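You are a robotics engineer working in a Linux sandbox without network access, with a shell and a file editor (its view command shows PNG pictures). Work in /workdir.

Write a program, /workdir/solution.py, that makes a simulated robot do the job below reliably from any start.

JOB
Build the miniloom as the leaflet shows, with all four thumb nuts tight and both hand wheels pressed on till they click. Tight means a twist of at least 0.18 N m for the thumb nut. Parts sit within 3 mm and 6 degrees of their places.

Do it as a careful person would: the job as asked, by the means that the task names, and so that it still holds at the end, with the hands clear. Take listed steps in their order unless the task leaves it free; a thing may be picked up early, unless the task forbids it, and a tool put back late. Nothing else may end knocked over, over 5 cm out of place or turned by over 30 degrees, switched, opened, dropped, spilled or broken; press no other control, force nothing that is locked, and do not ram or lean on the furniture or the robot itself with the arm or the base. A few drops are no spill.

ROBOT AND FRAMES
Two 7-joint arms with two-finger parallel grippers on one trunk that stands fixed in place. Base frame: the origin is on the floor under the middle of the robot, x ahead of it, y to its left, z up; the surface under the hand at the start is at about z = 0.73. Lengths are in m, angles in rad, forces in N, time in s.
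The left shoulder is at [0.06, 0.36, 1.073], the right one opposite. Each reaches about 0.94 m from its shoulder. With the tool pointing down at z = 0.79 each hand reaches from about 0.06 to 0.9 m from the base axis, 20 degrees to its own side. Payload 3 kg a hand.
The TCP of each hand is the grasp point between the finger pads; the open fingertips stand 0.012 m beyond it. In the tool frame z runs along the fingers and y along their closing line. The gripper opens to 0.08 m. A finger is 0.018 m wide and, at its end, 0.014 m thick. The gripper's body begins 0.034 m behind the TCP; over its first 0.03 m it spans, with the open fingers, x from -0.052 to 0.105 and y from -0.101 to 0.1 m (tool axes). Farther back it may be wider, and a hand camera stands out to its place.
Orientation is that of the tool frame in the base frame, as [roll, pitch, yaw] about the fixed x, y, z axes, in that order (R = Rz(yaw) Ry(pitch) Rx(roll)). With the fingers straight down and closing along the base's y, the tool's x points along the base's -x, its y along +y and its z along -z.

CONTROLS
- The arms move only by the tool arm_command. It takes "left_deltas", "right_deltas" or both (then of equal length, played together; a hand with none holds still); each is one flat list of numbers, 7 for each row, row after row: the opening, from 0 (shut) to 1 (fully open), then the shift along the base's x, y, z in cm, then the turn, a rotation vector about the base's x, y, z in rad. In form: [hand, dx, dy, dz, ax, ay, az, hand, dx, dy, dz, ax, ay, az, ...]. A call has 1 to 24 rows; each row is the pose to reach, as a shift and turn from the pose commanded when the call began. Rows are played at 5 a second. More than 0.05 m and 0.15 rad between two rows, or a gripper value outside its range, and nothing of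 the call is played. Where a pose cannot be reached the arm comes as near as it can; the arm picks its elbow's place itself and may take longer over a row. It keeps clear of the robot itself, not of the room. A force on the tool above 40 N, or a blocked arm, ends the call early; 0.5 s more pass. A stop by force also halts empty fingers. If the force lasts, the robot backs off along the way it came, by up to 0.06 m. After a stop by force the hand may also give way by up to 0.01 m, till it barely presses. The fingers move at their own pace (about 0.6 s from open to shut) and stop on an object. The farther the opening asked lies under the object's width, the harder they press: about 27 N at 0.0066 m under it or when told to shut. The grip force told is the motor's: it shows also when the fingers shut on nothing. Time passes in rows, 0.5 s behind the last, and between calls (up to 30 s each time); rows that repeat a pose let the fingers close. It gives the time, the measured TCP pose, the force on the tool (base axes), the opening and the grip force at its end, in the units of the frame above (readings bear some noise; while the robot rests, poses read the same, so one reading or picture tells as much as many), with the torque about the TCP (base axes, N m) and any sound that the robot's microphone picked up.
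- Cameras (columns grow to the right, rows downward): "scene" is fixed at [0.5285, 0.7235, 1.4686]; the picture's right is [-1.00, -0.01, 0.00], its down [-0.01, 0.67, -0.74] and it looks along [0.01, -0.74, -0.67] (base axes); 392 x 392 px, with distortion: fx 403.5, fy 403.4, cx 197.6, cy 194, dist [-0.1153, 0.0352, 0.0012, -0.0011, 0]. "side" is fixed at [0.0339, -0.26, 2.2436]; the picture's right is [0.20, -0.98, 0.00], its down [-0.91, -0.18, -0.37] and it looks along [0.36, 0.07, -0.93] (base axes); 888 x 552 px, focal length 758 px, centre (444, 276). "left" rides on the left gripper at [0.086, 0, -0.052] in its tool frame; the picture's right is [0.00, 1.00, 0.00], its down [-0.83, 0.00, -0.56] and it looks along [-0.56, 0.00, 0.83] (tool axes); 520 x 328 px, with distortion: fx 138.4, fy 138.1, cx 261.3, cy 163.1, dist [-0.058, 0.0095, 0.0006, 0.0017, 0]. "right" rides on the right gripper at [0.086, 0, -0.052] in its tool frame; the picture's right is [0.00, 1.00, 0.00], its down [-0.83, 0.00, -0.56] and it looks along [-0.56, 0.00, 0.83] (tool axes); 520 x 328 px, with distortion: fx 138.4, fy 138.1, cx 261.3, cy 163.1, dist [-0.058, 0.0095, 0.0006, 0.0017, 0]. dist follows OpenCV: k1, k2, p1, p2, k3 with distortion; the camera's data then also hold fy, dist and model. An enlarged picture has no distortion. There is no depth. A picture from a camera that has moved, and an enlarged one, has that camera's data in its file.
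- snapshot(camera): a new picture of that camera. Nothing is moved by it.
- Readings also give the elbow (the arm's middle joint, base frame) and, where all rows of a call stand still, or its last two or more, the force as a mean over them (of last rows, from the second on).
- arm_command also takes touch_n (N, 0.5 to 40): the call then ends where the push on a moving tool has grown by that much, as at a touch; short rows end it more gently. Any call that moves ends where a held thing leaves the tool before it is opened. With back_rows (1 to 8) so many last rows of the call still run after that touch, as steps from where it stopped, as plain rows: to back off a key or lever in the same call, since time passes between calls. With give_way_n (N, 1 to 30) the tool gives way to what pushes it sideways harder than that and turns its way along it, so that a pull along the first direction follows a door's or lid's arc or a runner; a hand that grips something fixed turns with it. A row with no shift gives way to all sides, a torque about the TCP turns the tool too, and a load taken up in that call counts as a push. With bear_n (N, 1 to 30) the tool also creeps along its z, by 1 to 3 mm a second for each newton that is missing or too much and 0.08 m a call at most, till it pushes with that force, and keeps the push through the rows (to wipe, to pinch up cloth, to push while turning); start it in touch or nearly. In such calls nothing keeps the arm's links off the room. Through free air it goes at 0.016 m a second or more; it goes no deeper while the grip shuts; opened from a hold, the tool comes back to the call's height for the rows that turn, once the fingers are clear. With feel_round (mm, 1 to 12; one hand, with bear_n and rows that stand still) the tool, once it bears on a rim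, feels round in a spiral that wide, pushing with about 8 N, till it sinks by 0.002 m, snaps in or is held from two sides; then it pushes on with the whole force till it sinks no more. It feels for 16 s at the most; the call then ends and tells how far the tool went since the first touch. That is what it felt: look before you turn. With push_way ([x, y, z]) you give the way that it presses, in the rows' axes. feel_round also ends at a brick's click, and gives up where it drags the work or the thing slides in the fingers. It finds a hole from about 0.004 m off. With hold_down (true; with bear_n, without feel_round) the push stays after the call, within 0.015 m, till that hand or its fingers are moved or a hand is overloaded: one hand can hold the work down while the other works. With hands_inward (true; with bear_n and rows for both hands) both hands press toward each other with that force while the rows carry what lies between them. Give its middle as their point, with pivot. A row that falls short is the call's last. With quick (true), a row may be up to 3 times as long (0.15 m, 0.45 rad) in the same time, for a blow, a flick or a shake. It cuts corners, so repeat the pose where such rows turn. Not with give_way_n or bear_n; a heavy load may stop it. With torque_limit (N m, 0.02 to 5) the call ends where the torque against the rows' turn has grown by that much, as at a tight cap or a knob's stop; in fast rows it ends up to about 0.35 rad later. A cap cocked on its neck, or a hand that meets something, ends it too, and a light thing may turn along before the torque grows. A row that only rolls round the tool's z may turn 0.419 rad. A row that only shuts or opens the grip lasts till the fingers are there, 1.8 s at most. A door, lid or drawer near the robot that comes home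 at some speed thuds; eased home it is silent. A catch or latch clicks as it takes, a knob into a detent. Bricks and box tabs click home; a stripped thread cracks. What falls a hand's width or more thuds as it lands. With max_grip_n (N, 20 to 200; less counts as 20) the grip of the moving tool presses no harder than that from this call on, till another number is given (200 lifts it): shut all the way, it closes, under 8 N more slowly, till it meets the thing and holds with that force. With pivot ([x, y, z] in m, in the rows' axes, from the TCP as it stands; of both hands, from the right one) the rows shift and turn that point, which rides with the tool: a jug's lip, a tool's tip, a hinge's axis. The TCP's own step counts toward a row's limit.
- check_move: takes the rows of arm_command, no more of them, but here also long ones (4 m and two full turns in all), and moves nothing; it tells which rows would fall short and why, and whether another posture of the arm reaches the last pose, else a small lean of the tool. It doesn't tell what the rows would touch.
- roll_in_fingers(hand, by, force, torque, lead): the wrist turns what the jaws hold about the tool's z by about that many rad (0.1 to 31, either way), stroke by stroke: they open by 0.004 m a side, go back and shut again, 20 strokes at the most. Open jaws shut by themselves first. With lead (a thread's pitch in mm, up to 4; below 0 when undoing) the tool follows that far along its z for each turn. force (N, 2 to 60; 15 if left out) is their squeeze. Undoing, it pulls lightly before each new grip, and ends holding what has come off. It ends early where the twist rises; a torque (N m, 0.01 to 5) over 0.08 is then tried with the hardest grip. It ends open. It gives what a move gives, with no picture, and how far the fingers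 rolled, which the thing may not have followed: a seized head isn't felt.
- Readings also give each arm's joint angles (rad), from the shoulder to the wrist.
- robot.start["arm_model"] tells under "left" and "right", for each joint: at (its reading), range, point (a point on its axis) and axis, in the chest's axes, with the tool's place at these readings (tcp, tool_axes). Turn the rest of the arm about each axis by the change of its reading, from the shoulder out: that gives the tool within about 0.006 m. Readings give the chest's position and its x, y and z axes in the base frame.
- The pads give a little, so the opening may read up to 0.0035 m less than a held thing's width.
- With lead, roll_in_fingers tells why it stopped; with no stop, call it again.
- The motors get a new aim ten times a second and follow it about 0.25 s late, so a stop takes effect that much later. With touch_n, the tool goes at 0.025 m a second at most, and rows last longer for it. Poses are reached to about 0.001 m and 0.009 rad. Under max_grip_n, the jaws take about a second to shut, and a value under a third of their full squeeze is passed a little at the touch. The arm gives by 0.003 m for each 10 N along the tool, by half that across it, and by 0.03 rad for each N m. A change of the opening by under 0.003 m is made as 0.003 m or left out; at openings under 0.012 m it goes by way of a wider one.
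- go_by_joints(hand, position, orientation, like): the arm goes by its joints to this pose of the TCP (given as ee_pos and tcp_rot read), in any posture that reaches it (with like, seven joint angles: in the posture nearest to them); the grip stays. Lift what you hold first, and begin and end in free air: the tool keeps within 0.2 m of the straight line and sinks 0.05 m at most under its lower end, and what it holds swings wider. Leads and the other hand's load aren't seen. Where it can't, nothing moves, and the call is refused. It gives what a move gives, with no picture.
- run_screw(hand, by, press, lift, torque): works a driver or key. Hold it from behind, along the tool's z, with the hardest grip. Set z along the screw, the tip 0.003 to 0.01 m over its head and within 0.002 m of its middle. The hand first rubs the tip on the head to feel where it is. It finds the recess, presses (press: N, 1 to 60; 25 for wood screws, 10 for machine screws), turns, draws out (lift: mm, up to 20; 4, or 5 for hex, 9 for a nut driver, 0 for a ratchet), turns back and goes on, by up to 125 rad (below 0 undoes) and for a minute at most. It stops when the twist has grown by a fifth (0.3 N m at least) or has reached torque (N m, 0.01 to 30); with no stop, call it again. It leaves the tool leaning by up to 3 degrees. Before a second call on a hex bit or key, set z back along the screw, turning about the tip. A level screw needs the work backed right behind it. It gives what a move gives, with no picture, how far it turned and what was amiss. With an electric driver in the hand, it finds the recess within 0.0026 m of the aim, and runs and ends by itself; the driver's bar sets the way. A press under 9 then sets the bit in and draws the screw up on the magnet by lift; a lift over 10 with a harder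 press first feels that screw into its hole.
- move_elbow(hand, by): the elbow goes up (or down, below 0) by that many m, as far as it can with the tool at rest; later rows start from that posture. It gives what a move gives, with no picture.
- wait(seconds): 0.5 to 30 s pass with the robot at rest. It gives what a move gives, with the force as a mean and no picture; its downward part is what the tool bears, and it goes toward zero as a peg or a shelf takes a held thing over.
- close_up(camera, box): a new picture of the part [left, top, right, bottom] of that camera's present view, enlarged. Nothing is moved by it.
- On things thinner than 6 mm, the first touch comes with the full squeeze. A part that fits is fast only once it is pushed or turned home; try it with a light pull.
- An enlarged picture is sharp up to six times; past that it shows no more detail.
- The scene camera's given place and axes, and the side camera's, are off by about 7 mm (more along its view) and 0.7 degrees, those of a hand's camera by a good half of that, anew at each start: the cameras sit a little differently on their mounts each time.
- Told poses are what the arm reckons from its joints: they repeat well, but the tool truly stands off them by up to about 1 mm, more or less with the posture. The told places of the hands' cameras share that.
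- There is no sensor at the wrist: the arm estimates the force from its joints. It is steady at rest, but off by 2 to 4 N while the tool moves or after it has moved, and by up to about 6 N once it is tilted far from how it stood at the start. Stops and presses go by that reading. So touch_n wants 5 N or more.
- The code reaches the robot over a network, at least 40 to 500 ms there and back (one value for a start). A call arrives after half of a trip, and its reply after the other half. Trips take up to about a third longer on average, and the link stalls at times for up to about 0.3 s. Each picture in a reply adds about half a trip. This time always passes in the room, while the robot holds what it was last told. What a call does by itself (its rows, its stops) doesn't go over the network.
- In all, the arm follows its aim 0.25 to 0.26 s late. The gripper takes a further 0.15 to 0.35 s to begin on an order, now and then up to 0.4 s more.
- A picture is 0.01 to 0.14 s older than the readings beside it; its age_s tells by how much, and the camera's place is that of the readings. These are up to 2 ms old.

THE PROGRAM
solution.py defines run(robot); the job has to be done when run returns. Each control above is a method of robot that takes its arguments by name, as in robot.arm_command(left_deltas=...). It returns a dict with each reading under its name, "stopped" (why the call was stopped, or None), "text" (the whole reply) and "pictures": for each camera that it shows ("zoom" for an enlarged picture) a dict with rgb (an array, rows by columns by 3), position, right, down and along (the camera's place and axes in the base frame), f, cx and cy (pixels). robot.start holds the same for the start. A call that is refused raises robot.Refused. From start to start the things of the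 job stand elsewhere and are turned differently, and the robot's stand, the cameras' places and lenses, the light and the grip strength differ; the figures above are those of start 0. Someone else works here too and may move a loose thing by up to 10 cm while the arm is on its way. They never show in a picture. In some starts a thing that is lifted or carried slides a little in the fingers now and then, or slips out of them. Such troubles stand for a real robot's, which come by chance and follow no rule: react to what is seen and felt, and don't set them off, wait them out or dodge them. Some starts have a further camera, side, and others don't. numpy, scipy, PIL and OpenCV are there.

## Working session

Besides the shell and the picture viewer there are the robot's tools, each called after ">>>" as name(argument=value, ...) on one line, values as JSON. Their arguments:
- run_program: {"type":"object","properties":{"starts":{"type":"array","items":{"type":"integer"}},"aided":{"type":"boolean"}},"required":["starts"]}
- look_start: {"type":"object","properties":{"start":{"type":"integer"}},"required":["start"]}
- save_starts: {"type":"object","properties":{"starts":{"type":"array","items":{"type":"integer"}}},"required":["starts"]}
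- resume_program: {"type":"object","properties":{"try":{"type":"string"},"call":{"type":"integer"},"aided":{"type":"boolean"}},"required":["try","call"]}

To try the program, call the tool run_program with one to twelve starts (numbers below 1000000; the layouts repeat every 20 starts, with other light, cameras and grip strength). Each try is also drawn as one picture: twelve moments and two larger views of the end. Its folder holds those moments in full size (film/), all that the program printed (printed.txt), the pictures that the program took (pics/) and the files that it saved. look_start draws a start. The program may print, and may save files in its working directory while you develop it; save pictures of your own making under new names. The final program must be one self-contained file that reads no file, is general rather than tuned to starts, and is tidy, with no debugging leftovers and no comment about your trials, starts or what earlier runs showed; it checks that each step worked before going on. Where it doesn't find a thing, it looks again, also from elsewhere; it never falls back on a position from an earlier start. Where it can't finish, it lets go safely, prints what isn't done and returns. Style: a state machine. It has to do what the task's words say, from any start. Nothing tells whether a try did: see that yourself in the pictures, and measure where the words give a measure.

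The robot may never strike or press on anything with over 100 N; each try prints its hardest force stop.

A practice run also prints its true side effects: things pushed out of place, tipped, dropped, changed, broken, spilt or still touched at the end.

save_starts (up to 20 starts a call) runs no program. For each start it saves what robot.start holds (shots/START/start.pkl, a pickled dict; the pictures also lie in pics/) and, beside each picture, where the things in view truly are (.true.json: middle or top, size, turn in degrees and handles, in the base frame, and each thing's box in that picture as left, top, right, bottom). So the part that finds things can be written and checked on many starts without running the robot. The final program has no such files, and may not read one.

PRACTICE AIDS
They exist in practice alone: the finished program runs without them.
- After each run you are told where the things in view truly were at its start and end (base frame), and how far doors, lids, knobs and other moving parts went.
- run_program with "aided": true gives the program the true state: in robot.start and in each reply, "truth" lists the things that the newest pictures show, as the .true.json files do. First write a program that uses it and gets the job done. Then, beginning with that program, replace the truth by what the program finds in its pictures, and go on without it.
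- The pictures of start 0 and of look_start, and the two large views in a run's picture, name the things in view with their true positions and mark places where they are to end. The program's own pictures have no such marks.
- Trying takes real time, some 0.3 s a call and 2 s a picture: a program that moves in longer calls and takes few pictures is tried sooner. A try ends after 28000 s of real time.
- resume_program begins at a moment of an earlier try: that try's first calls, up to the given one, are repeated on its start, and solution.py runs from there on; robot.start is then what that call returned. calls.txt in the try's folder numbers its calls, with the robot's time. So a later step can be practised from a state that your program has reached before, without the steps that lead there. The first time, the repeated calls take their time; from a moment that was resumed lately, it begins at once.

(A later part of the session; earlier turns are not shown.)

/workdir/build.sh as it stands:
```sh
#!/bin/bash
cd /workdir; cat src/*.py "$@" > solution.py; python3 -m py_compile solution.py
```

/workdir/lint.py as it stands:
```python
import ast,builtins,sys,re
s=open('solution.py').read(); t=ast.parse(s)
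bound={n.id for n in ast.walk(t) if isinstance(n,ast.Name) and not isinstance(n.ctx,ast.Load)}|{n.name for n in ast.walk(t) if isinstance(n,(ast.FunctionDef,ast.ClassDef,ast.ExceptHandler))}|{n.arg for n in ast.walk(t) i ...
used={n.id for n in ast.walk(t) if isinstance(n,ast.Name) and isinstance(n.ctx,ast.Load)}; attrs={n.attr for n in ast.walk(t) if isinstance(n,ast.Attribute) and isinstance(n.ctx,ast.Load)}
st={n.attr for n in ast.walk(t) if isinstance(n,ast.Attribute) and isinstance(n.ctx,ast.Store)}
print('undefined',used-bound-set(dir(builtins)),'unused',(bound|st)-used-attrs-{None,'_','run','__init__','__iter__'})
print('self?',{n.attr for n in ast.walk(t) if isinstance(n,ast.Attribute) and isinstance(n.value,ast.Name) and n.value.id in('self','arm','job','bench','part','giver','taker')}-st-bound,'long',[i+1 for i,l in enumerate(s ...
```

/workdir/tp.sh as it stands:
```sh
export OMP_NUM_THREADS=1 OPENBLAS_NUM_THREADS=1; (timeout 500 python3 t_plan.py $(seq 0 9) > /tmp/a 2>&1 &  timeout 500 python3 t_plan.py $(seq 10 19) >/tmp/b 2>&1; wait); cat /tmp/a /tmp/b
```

```bash
cd /workdir && ./build.sh && python3 lint.py; bash tp.sh; diff -r /tmp/src_054 src
```

```text
undefined set() unused set()
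self? set() long [] 2329
0 7s Rfra Rfra Lstr Lbea *Rhed(-25,0)0.7[105, -403] Rbea Rkee Lkee Rrai Rrai Rnut Rnut *Rnut(-0,-15)1.3[-192, 8] Rnut Rwhe Rwhe Lblo Rblo Rhed
1 5s Rfra Lfra Lstr Lbea *Rbea(70,12)3.5[198, -376] Rbea Rkee Lkee Rrai Lrai Lnut Rnut Lnut Rwhe *Rhed(-25,0)0.6[105, -403] *Rblo(0,0)0.5[-102, -282] Rwhe Rblo Lblo Rhed
2 6s Rfra Rfra Lstr Rbea *Rhed(-25,0)0.6[105, -403] Rbea Rkee Lkee Rrai Lrai Rnut Rnut *Lnut(-0,-15)1.3[-102, 268] Lnut Rwhe Rwhe Rblo Lblo(15,-30)2.6 Rhed
3 5s Lfra Rfra Lstr Lbea Rbea Rkee Lkee Lrai Rrai Rnut Rnut *Lnut(-0,-15)2.2[-62, -272] Lnut Rwhe Rwhe(1,60)5.0 Lblo Lblo(-23,45)3.7 Rhed
4 12s Rfra Lfra *Lkee(103,12)6.4[-22, 238] Lstr Lbea *Rhed(-25,0)0.5[-55, -403] Rbea Rkee Lkee Lrai Rrai Lnut *Lnut(0,-30)2.4[158, 268] Lnut *Lblo(7,-15)1.3[-112, 268] Rnut Rwhe *Rhed(-25,0)0.5[60, -403] Rwhe Lblo Rblo Rhed
5 4s Rfra Lfra *Lstr(-85,0)3.5[-62, 318] Lstr Lbea *Rhed(-25,0)0.7[105, -403] Rbea Lkee *Rkee(-102,12)4.5[18, -342] Rkee Rrai Lrai(-11,-25)2.6 Lnut Rnut Lnut(0,0)2.6 Rwhe Rwhe Rblo Rblo Rhed
6 3s Rfra Lfra Lstr Lbea *Rbea(70,12)3.8[103, -332] Rbea(-41,-12)3.1 Rkee Lkee Rrai Lrai Lnut Rnut Lnut Rwhe Rwhe Rblo Lblo Rhed
7 9s Rfra Lfra Lstr(-65,12)4.1 Lbea *Rhed(-25,0)1.6[-55, -403] Rbea Rkee Lkee Lrai Rrai Lnut Lnut *Lnut(0,-30)2.2[-72, 268] Rnut *Rblo(0,0)0.7[-82, 268] Rwhe *Rhed(-25,0)1.6[60, -403] Rwhe(-5,-37)2.7 Rblo Lblo Rhed
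8 9s Rfra Lfra Lstr Lbea *Rbea(-66,-25)4.2[198, -387] Rbea Lkee Rkee Rrai Lrai Lnut Rnut *Rblo(7,-15)2.2[-112, -262] *Lnut(-0,30)2.3[-192, -2] Rnut Rwhe Rwhe Rblo Lblo Rhed
9 2s Rfra Lfra Lstr Lbea *Rhed(-25,0)0.6[105, -403] Rbea Lkee Rkee Rrai Lrai Rnut Lnut Lnut Rwhe Rwhe Rblo Lblo Rhed
10 7s Rfra Lfra Lstr Rbea Lbea Lkee Rkee Lrai Rrai(-59,-12)2.7 Lnut Lnut *Rnut(-0,30)2.1[-102, -262] Rnut Rwhe Rwhe Lblo Rblo Rhed
11 11s Rfra Lfra Lstr Lbea *Rbea(-70,-12)3.5[-16, -542] Rbea Lkee Rkee Rrai Lrai(-11,-25)2.6 Lnut *Rnut(0,-30)2.1[-192, 28] Rnut *Lnut(-0,-15)1.4[-112, 268] Rnut Rwhe Rwhe Rblo Lblo Rhed
12 5s Rfra *Lkee(-90,0)3.8[-2, 218] Rfra Lstr Lbea *Rhed(-25,0)0.6[105, -403] Rbea Rkee Lkee(-90,0)3.7 Lrai Rrai Lnut Rnut Lnut Rwhe Rwhe Rblo Rblo Rhed
13 6s Rfra Lfra Lstr Lbea *Rhed(-25,0)0.6[105, -403] Rbea Lkee Rkee Lrai Rrai Rnut Lnut *Lnut(-0,-15)1.3[-112, 268] Lnut Rwhe Rwhe Rblo Lblo(15,-30)2.6 Rhed
14 5s Rfra Lfra Lstr Lbea *Rhed(-25,0)0.5[-55, -403] Rbea(41,12)3.0 Lkee Rkee(54,25)4.6 Rrai Lrai Rnut Rnut Rnut *Lblo(0,0)0.5[-122, 278] Rwhe *Rhed(-25,0)0.6[60, -403] Rwhe Rblo Lblo Rhed
15 8s Lfra Rfra Lstr Lbea *Rhed(-25,0)0.7[-55, -403] Rbea(41,12)2.7 Lkee Rkee(-59,-12)3.5 Lrai Rrai Lnut Rnut(0,0)2.5 *Lnut(-0,-15)1.9[-62, 268] Lnut *Rblo(0,0)0.8[-92, 268] Rwhe *Rhed(-25,0)0.7[60, -403] Rwhe Rblo Rblo Rhed
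16 5s Rfra Lfra Lstr Rbea Lbea Lkee Rkee Lrai Rrai Rnut Lnut *Rnut(-0,-15)1.3[-192, 38] Rnut Rwhe Rwhe Lblo Rblo Rhed
17 6s Rfra Lfra Lstr Lbea *Rblo(0,0)0.9[-112, -272] *Rhed(-25,0)0.6[105, -403] *Rbea(-60,0)1.7[4, -342] Rbea Rkee Lkee(-90,0)3.7 Rrai Lrai(-54,-25)3.4 Lnut Lnut Rnut Rwhe Rwhe Rblo Lblo Rhed
18 7s Lfra *Lrai(74,0)4.7[218, 308] Rfra Lstr Lbea *Rhed(-25,0)0.7[105, -403] Rbea Lkee Rkee Rrai Lrai Lnut Lnut *Rnut(-0,-15)1.5[18, -312] Rnut Rwhe Rwhe Rblo Rblo Rhed
19 2s Rfra Lfra Lstr Lbea *Rhed(-25,0)0.6[-55, -403] Rbea(41,12)3.1 Lkee Rkee Lrai Rrai Lnut Rnut Lnut Rwhe *Rhed(-25,0)0.6[60, -403] Rwhe Rblo Lblo(15,-30)2.6 Rhed
diff -r /tmp/src_054/b_kit.py src/b_kit.py
54c54
< SURROUNDINGS = [('tray', at(-15, 512, -PLATE)), ('leaflet', at(195, 725, -PLATE)), ('wall', at(0, -810, -PLATE))]
---
> SURROUNDINGS = [('tray', at(-15, 512, -PLATE)), ('leaflet', at(195, 725, -PLATE)), ('wall', at(0, -775, -PLATE))]
diff -r /tmp/src_054/f_plan.py src/f_plan.py
314,321c314,324
<         """Free places for a part, the likeliest first; each is a list of poses that differ only in their turn."""
<         bench = self.bench
<         rest = next(frame for kind, frame in bench.rests if kind == 'heddle')
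<         if part.kind == 'heddle' and length((part.frame - rest)[1:3, 3]) < 5 * MM:
<             along = part.frame[:3, 0] * np.sign(part.frame[0, 0]) * (1, 1, 0)
<             slides = [rest[0, 3] + offset - part.centre[0] for offset in (0.035, -0.035, 0.08, -0.08)]
<             return [[shifted(part.frame, along * slide)] for slide in slides if abs(slide) > 0.02]
<         return [] if part.kind in ('frame', 'wheel', 'heddle') else self.free_ground(part, np.eye(4))
---
>         """Free places for a part, the likeliest first; each is a list of poses that differ only in their turn.
>         The heddle is slid along in its rest, or stood in it anew."""
>         if part.kind != 'heddle':
>             return [] if part.kind in ('frame', 'wheel') else self.free_ground(part, np.eye(4))
>         rest = next(frame for kind, frame in self.bench.rests if kind == 'heddle')
>         if not part.upright or length((part.frame - rest)[1:3, 3]) > 5 * MM:
>             return [[shifted(frame, offset * X) for frame in alike]
>                     for alike in self.free_rests(part) for offset in (0, 0.035)]
>         along = part.frame[:3, 0] * np.sign(part.frame[0, 0]) * (1, 1, 0)
>         slides = [rest[0, 3] + offset - part.centre[0] for offset in (0.035, -0.035, 0.08, -0.08)]
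>         return [[shifted(part.frame, along * slide)] for slide in slides if abs(slide) > 0.02]
diff -r /tmp/src_054/g_find.py src/g_find.py
278c278,279
<     """The most nearly upright of the poses that look alike; one that all but lies flat is laid flat."""
---
>     """The most nearly upright of the poses that look alike; one that all but lies flat is laid flat.
>     The heddle can stay leaning in its rest."""
283c284,285
<     if gap < 1.5 * MM and (tilt < 0.3 or kind == 'beam'):
---
>     leans = kind == 'heddle' and flat[2, 2] > 0.9 and tilt > 0.06
>     if gap < 1.5 * MM and (tilt < 0.3 or kind == 'beam') and not leans:
diff -r /tmp/src_054/h_build.py src/h_build.py
98c98
<         """Views of a place on the table from four sides."""
---
>         """Views of a place on the table from four sides, well clear of the wall."""
99a100
>         below = np.array([centre[0], max(centre[1], self.bench.low[1] + 0.17), TABLE_Z])
102c103
<             views.append(self.view_from(hand, np.r_[centre[:2], TABLE_Z] + swing @ (-0.07, 0, 0.33), swing @ DOWN))
---
>             views.append(self.view_from(hand, below + swing @ (-0.07, 0, 0.33), swing @ DOWN))
416,417c417,418
<         in_rest = job.kind == 'heddle' and job.part.upright and not self.bench.over_plate(job.part.centre)
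<         return self.slide if in_rest and job.target.seat is None and not job.sequel else self.lift
---
>         in_line = length(carry(inverse(job.part.frame), job.target.frame[:3, 3])[1:]) < 8 * MM
>         return self.slide if job.kind == 'heddle' and job.part.upright and in_line and job.target.seat is None else self.lift
```

```bash
cd /workdir && cat src/g_find.py; cat /tmp/l.py
```

```text
# ---------------------------------------------------------------- finding things

SURE, LIKELY, DOUBTFUL = 0.75, 0.62, 0.4
FAINT_EDGES = 0.09


def redness(view, points):
    """The red tint at the points (the table has none), and whether the view takes them in."""
    pixels, inside = view.project(points)
    return sample(view.tint[..., 0], pixels.reshape(len(points), -1, 2)).reshape(inside.shape), inside


def find_leaflet(views, origin):
    """The leaflet behind the plate, by the outline of its foot against the table."""
    def band(inset):
        foot = [(inset, y, 0) for y in np.linspace(-190, 190, 12)]
        return np.array(foot + [(0.42 * z, s * (210 - inset), z) for s in BOTH for z in range(15, 90, 15)]) * MM

    places = np.mgrid[0.16:0.27:0.005, -0.2:0.2:0.007, 0:1].reshape(3, -1).T + origin[:3, 3] - PLATE * MM * Z
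    rated = []
    for yaw in range(-9, 10):
        score = 0
        for view, sign in itertools.product(views, BOTH):
            red, inside = redness(view, places[:, None] + carry(at(0, 0, 0, yaw), band(6 * sign)))
            score = score + sign * (np.sign(red - 0.13) * inside).sum(1)
        rated.append((score.max(), pose(places[score.argmax()]) @ at(0, 0, 0, yaw)))
    return Body('leaflet', max(rated, key=lambda pair: pair[0])[1])


def density(tint, kind):
    """How usual the tints are for a kind of thing. All but the table may glare."""
    def hump(name):
        centre, spread = np.float32(COLOURS.get(name, COLOURS['other']))
        return (1 + (((tint - centre) / spread) ** 2).sum(-1) / 4) ** -3.5 / spread.prod()

    return hump('table') if kind == 'table' else hump(kind.split()[-1]) + 0.03 * hump('glare')


class Backdrop:
    """What a view shows of the known bodies: for each pixel their height, and how usual its colour is for them."""

    def __init__(self, view, bodies):
        self.view = view
        self.height, self.usual = np.zeros(view.rgb.shape[:2], np.float32), density(view.tint, 'other')
        for shape, frame in view.blockers:
            self.height = np.maximum(self.height, view.heights(shape, frame))
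        for body in bodies:
            self.add(body)

    def add(self, body):
        heights = self.view.heights(*body)
        nearer = heights > self.height
        self.height[nearer], self.usual[nearer] = heights[nearer], density(self.view.tint[nearer], body.kind)

    def evidence(self, kind, pixels=...):
        """From -1 to 1: how much better the pixels' colours suit a part of this kind than what is known."""
        own = density(self.view.tint[pixels], kind)
        usual = self.usual[pixels] + 0.15 * density(self.view.tint[pixels], 'other')
        return (own - usual) / (own + usual)


class Volume:
    """The evidence for a kind of part in a grid of cells over the table, and a search for the poses that suit it."""

    CELL = 2.5 * MM

    def __init__(self, kind, backdrops, low, high, upright):
        self.shape, self.corner, self.upright = SHAPES[kind], np.r_[low, TABLE_Z - 2 * self.CELL], upright
        height = np.ptp(self.shape.corners[:, 2]) if upright else 0.17
        size = np.int32(np.r_[np.subtract(high, low), height + 6 * self.CELL] / self.CELL)
        total, count = np.zeros((2, *size[::-1]), np.float32)
        for backdrop in backdrops:
            view, evidence = backdrop.view, backdrop.evidence(kind)
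            layers = np.dstack([np.minimum(evidence, 2 * evidence), 2 - backdrop.height])
            lens = np.vstack([np.c_[np.diag(view.focal), view.centre], Z]) @ view.camera[:3, :3].T
            for level in range(size[2]):
                origin = self.corner + level * self.CELL * Z
                seen = cv2.warpPerspective(layers, lens @ np.c_[self.CELL * X, self.CELL * Y, origin - view.eye],
                                           size[:2].tolist(), flags=cv2.WARP_INVERSE_MAP | cv2.INTER_NEAREST)
                shown = 2 - seen[..., 1] < origin[2]
                total[level] += seen[..., 0] * shown
                count[level] += shown
        self.cells = np.where(count > 0, np.maximum(total / (count + 0.3), -1), np.float32(-0.5)).T
        self.random = np.random.default_rng(0)
        margin = 7 * MM
        points = self.random.uniform(self.shape.corners.min(0) - margin, self.shape.corners.max(0) + margin, (3000, 3))
        depth = self.shape.distance(points)
        self.inside, self.shell = points[depth < 0][:100], points[(depth > 3 * MM) & (depth < margin)][:100]

    def index(self, points):
        cells = np.clip(np.round((points - self.corner) / self.CELL), 0, np.subtract(self.cells.shape, 1))
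        return tuple(np.moveaxis(cells.astype(int), -1, 0))

    def points_from(self, evidence):
        return self.corner + self.CELL * np.argwhere(self.cells >= evidence)

    def score(self, rotations, places):
        inside, shell = (self.cells[self.index(points @ rotations.swapaxes(1, 2) + places[:, None])].mean(1)
                         for points in (self.inside, self.shell))
        return inside - 0.5 * shell

    def climb(self, likely):
        """Random poses on the likely points, the best of them improved step by step: (score, pose), best first."""
        random, upright = self.random, self.upright
        draws, kept = (4000, 60) if upright else (10000, 150)
        lies = Rotation.create_group('O').as_matrix()[random.integers(24, size=draws)]
        rotations = turn(np.outer(random.uniform(0, 2 * np.pi, draws), Z))
        if not upright:
            rotations = turn(random.normal(0, 0.5, (draws, 3)) * random.random((draws, 1))) @ rotations @ lies
        places = random.choice(likely, draws) - (rotations @ random.choice(self.inside, draws)[..., None])[..., 0]
        if upright:
            places[:, 2] = TABLE_Z - self.shape.corners[:, 2].min()
        scores = self.score(rotations, places)
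        best = np.argsort(-scores)[:kept]
        scores, rotations, places = scores[best], rotations[best], places[best]
        middle, spread = self.inside.mean(0), self.inside.var(0)
        for stride in np.geomspace(6, 0.7, 60 if upright else 200) * MM:
            shifts, turns = random.normal(0, stride, (2, kept, 3)) * (random.random((2, kept, 3)) < 0.6)
            if upright:
                shifts[:, 2] = turns[:, :2] = 0
            turned = rotations @ turn(0.7 * turns / np.sqrt(spread.sum() - spread))
            moved = places + shifts + (rotations - turned) @ middle
            tried = self.score(turned, moved)
            better = tried > scores
            scores[better], rotations[better], places[better] = tried[better], turned[better], moved[better]
        return [(scores[i], pose(places[i], rotations[i])) for i in np.argsort(-scores)]

    def candidates(self):
        """A few unlike poses at the likeliest place, which is then struck out."""
        likely = self.points_from(min(0.5 * self.cells.max(), self.cells.max()))
        climbed, frames = self.climb(likely), []
        if not self.upright:
            nearest = np.argsort(self.shape.distance(carry(inverse(climbed[0][1]), likely)))[:20 * len(self.shape.skin)]
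            climbed = sorted(climbed + self.climb(likely[nearest]), key=lambda pair: -pair[0])
        middle = carry(climbed[0][1], self.inside.mean(0))
        for score, frame in climbed:
            near = length(carry(frame, self.inside.mean(0)) - middle) < 0.03
            if score > max(climbed[0][0] - 0.3, 0.3) and near and all(
                    np.abs(frame[:3, 2] - other[:3, 2]).max() > 0.3 or abs(frame[:3, 0] @ other[:3, 0]) < 0.95
                    or length(frame[:3, 3] - other[:3, 3]) > 7 * MM for other in frames):
                frames.append(frame)
        likely = self.points_from(0.01)
        self.cells[self.index(likely[self.shape.distance(carry(inverse(climbed[0][1]), likely)) < 6 * MM])] = 0
        return frames[:4 if self.upright else 12]


class Sighting:
    """A part's pose as the pictures give it, and how sure that is (about 0 to 1)."""

    def __init__(self, found, support, allowance):
        self.frame, self.fit, self.support = found.frame, found, support
        self.sure = 0.5 * found.quality + 0.25 * found.weakest + 0.25 * support + allowance


class Scene:
    """Some views, and the bodies in them that are already known."""

    def __init__(self, views, table, known):
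        self.views, self.known = views, list(known)
        self.backdrops = [Backdrop(view, [table] + self.known) for view in views]

    def add(self, body):
        self.known.append(body)
        for backdrop in self.backdrops:
            backdrop.add(body)

    def nearest(self, point):
        return sorted(self.views, key=lambda view: length(view.eye - point) - view.project(point)[1])[:4]

    def support(self, kind, frame):
        """The mean evidence of the pixels that a part would take up."""
        views = self.nearest(frame[:3, 3])
        evidence = np.concatenate([backdrop.evidence(kind, backdrop.view.heights(SHAPES[kind], frame) > backdrop.height)
                                   for backdrop in self.backdrops if backdrop.view in views])
        return evidence.sum() / (len(evidence) + 100)

    def locate(self, kind, frame, spread):
        """Fits a part near `frame`, within `spread` mm. If it lies level, or is seen from one side only,
        just its place and turn on the table are fitted."""
        planar = np.abs(frame[2, :3]).max() > 0.9999 or len(self.views) < 3
        axes = np.eye(3) if planar else frame[:3, :3]
        reach = np.ptp(carry(frame, SHAPES[kind].corners) @ axes, axis=0) / 2
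        swing = np.degrees(1.5 * spread * MM / np.sqrt(reach @ reach - reach ** 2))
        freedom = np.r_[spread, spread, spread, swing] * ((1, 1, 0.1, 1e-3, 1e-3, 1) if planar else 1)
        found = fit([(SHAPES[kind], ALONE)], frame, self.nearest(frame[:3, 3]), self.known, freedom,
                    np.geomspace(0.8 * spread, 1.5, 5 if planar else 8), axes, slack=0.6 if len(self.views) < 3 else 1.2)
        collar_up = kind == 'nut' and found.frame[2, 2] < -0.9
        return Sighting(found, self.support(kind, found.frame), FAINT_EDGES * collar_up)

    def at_rest(self, kind, frame, spread):
        """A sighting near `frame`, laid flat if it nearly is. It is the less sure the more it floats or sinks in."""
        sighting = self.locate(kind, frame, spread)
        flat = settled(kind, sighting.frame)
        if length(flat[2] - sighting.frame[2]) > 0.03 or abs(flat[2, 3] - sighting.frame[2, 3]) > MM:
            sighting = self.locate(kind, flat, 3)
        sighting.frame = settled(kind, sighting.frame)
        skin = Body(kind, sighting.frame).skin
        gaps = [max(body.shape.distance(carry(inverse(body.frame), skin)).min(), 0) for body in self.known]
        sighting.sure -= np.clip(0.05 * (abs(min(gaps + [skin[:, 2].min() - TABLE_Z])) / MM - 1.5), 0, 0.3)
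        return sighting

    def tip_shows(self, frame):
        """The evidence for bright metal, and for its outline, where a beam in this pose has its long tip."""
        outline = fit([(BEAM_TIP, ALONE)], frame, self.nearest(frame[:3, 3]),
                      self.known + [(SHAPES['beam'], frame @ at(0, 0, 0, 180))], (1, 1, 0.5, 0.1, 0.1, 0.1), (1.5, 1))
        points, evidence = carry(frame, np.outer([103, 105, 107], X * MM)), []
        for backdrop in self.backdrops:
            pixels, inside = backdrop.view.project(points)
            if backdrop.view in self.nearest(frame[:3, 3]) and inside.all():
                pixels = tuple(np.int32(np.round(pixels)).T[::-1])
                if (backdrop.height[pixels] < points[:, 2]).all():
                    evidence.append(backdrop.evidence('rail', pixels).mean())
        return outline.quality + 0.5 * np.median(evidence or 0)

    def right_way_round(self, kind, sighting):
        """The sighting, or a surer one with the part turned over where it lies."""
        frame, shape = sighting.frame, SHAPES[kind]
        if kind == 'beam':
            return self.at_rest(kind, max((frame, frame @ at(0, 0, 0, 180)), key=self.tip_shows), 4)
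        if on_peg(kind, frame):
            return sighting if frame[1, 0] < 0 else self.at_rest(kind, frame @ at(4, 0, 0, 180), 4)
        middle, rivals = pose(shape.skin.mean(0)), []
        for rotation in (X / 2,) if kind in ('keeper', 'rail') else (X, Y, Z):
            turned = frame @ middle @ pose(rotation=turn(np.pi * rotation)) @ inverse(middle)
            rise = carry(frame, shape.corners)[:, 2].min() - carry(turned, shape.corners)[:, 2].min()
            rivals.append(self.at_rest(kind, shifted(turned, rise * Z), 5))
        rival = max(rivals, key=lambda other: other.sure)
        return rival if rival.sure > sighting.sure + 0.015 else sighting

    def best_of(self, kind, frames, upright):
        """The surest sighting from any of these poses that does not run into a known body, or None."""
        def surest(sightings):
            return max((sighting for sighting in sightings if not overlaps(Body(kind, sighting.frame), self.known)),
                       key=lambda sighting: sighting.sure, default=None)

        best = surest(self.at_rest(kind, frame, 7) for frame in frames)
        if best and np.abs(best.frame[2, :3]).max() < 0.999:
            best = surest([best, self.at_rest(kind, laid_flat(kind, best.frame), 5)])
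        return self.right_way_round(kind, best) if best and (kind in ('beam', 'wheel') or not upright) else best


def find_parts(bench, views, low, high, guesses, upright):
    """Adds to the bench the missing parts that the views show at the guessed poses or within the bounds,
    the large and the clear ones first. Returns the places that are worth a closer look."""
    scene, leads = Scene(views, bench.table, bench.bodies()), {}
    low, high = np.maximum(low, bench.low - 0.03), np.minimum(high, bench.high + 0.06)

    def tries(kind):
        yield from ([frame] for other, frame in guesses if other == kind)
        volume = Volume(kind, scene.backdrops, low, high, upright)
        yield from (volume.candidates() for _ in range(bench.unfound(kind) + 3))

    for bar, kind in itertools.product((SURE, LIKELY), sorted(SEATS, key=lambda kind: -len(SHAPES[kind].skin))):
        for frames in tries(kind) if bench.unfound(kind) else ():
            sighting = scene.best_of(kind, frames, upright)
            if sighting and sighting.sure > bar:
                bench.loose.append(Body(kind, sighting.frame))
                scene.add(bench.loose[-1])
                if not bench.unfound(kind):
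                    break
            elif sighting and bar == LIKELY and sighting.sure > leads.get(kind, (DOUBTFUL,))[0]:
                leads[kind] = sighting.sure, sighting.frame[:3, 3]
    return [place for kind, (_, place) in leads.items() if bench.unfound(kind)]


def laid_level(kind, frame):
    """The pose tilted about the part's middle till a face is level, the angle of that tilt, and the gap to the table."""
    middle = pose(SHAPES[kind].skin.mean(0))
    face = np.argmax(np.abs(frame[2, :3]))
    tilt = Rotation.align_vectors([Z], [frame[:3, face] * np.sign(frame[2, face])])[0].as_rotvec()
    flat = nudged(frame @ middle, np.r_[0, 0, 0, tilt]) @ inverse(middle)
    return flat, length(tilt), carry(flat, SHAPES[kind].corners)[:, 2].min() - TABLE_Z


def settled(kind, frame):
    """The most nearly upright of the poses that look alike; one that all but lies flat is laid flat.
    The heddle can stay leaning in its rest."""
    alike = {'keeper': 180, 'rail': 180, 'beam': 45, 'wheel': 1}.get(kind, 360)
    frame = max((frame @ pose(rotation=turn(X * np.radians(roll))) for roll in range(0, 360, alike)),
                key=lambda rolled: rolled[2, 2])
    (flat, tilt, gap), corners = laid_level(kind, frame), SHAPES[kind].corners
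    leans = kind == 'heddle' and flat[2, 2] > 0.9 and tilt > 0.06
    if gap < 1.5 * MM and (tilt < 0.3 or kind == 'beam') and not leans:
        return shifted(flat, -gap * Z)
    return flat if length(carry(flat, corners) - carry(frame, corners)).max() < 2 * MM else frame


def laid_flat(kind, frame):
    """The pose that a part takes if it drops onto the table without turning over."""
    flat, _, gap = laid_level(kind, frame)
    return settled(kind, shifted(flat, -gap * Z))


def fit_loom(bench, views, spread, plate):
    """Fits the plate together with the parts that sit firmly on it, from several starts if the first fits badly."""
    firm = [part for part in bench.fitted if part.kind in ('frame', 'keeper', 'block')]
    members = [(bench.plate.shape, ALONE)] + [(part.shape, part.seat) for part in firm]
    others = [body for body in bench.bodies(bench.plate, *firm) if length(body.centre - bench.plate.centre) < 0.22]

    def attempt(shift):
        start = shifted(plate, shift * MM)
        return fit(members, start, views, others, (spread, spread, 1, 0.2, 0.2, spread / 3),
                   np.geomspace(spread, 1, 6), expected=levelled(start))

    best = attempt(0 * X)
    if best.merit < 1.2:
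        rival = max((attempt(far * way) for far in (6, -6, 13, -13) for way in (X, Y)), key=lambda found: found.merit)
        best = rival if rival.merit > best.merit + 0.15 else best
    return best


def find_base(view, known):
    """The base plate as one view gives it, or None."""
    scene = Scene([view], Body('table', pose((0.47, 0.1, TABLE_Z))), known)
    frames = Volume('base', scene.backdrops, (0.2, -0.45), (0.9, 0.4), True).candidates()
    sighting = max((scene.locate('base', start, 20) for frame in frames for start in (frame, pose(frame[:3, 3]))),
                   key=lambda found: found.sure, default=None)
    if sighting is None or sighting.support < 0.4:
        return None
    return levelled(sighting.frame if sighting.frame[0, 0] > 0 else sighting.frame @ at(0, 0, 0, 180))


def levelled(plate):
    return pose((*plate[:2, 3], TABLE_Z + PLATE * MM), turn(Z * np.arctan2(plate[1, 0], plate[0, 0])))


def fit_held(part, held, tool, views, others):
    """Fits a part in the fingers; `held` is its pose in the tool's frame as last known. If that no longer matches,
    the ways it can slide between the pads are tried. A long part's slide also shows in how wide it looks.
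    The heddle seems to rise, which it can't, where the edges of its two bars merge; then only its pivoting counts."""
    def attempt(grip, slide, freedom, reaches, fine=False):
        start = grip @ pose(np.array([slide[0], 0, slide[1]]) * MM, turn(Y * np.radians(slide[2])))
        return fit([(part.shape, held)], start, views, others, freedom, reaches, tool[:3, :3], fine=fine)

    def depth_change(found):
        return abs((found.frame - kept.frame)[:3, 3] @ unit(views[0].eye - tool[:3, 3])) / MM

    best = kept = attempt(tool, (0, 0, 0), (1.5, 0.7, 1, 0.3, 1, 0.4), (2.5, 2, 1.5, 1, 1))
    while best.merit < 1.5:
        slid = max((attempt(best.frame, slide, (4, 0.5, 3, 0.2, 4, 0.3), (4, 3, 2, 1.5, 1))
                    for slide in itertools.product((0, -6, 6), (0, -5, 7), (0, -5, 5, -11, 11))),
                   key=lambda found: found.merit - 0.02 * depth_change(found))
        if slid.merit < best.merit + 0.1:
            break
        best = slid
    doubt = length(step_between(kept.frame, best.frame)[3:]) + 0.05 * depth_change(best)
    best = best if best.merit > kept.merit + 0.1 + min(doubt, 0.35) else kept
    if part.kind in LONG_GRIPS:
        if kept.weakest < 0.35:
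            slid = max((attempt(tool, (*far * held[:3:2, 0], 0), (4, 0.7, 2, 0.2, 2, 0.3), (4, 3, 2, 1.5, 1))
                        for far in range(-100, 101, 4)), key=lambda found: found.merit)
            best = slid if slid.merit > max(best.merit - 0.1, 1.45) else best
        for _ in range(4):
            best = attempt(best.frame, (0, 0, 0), (3, 0.7, 3, 0.3, 4, 0.4), (1.5, 1, 1, 0.7, 0.7), True)
        change = step_between(ALONE, inverse(kept.frame) @ best.frame)
        if part.kind == 'heddle' and change[2] < -MM:
            change *= (0, 0, 0, 0, 1, 0)
            best.frame = kept.frame @ nudged(ALONE, change)
        best = best if (np.abs(change[::2]) > (1.5 * MM, 3 * MM, 0.025)).any() else kept
    best.frame = inverse(tool) @ best.frame @ held
    return best
from dev import *
B=state('054_start487',785); b=Bench(B.bench.origin); b.plate,b.loose,b.fitted=B.bench.plate,B.bench.loose,B.bench.fitted; b.fixed+= [x for x in B.bench.fixed if x.kind=='leaflet'][1:]
V=views_of('054_start487',785,797,B); c=B.leads[0]
for up in (False,True): print(find_parts(b,V,c[:2]-.28,c[:2]+.28,B.guesses+b.rests,up),[(p.kind,r1(p.centre*1e3,0),r1(p.frame[2,:3],2)) for p in b.loose])
T=Planner(b).next_transfer('wheel'); print(T and (T.hand,T.kind,T.cost,r1((T.target.frame[:3,3]-b.origin[:3,3])*1e3),r1(T.grasp.tool*1e3,0)))
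if T:
    T.part.frame=T.target.frame; T=Planner(b).next_transfer('wheel'); print(T and (T.hand,T.kind,T.cost,T.target.seat is not None))
```

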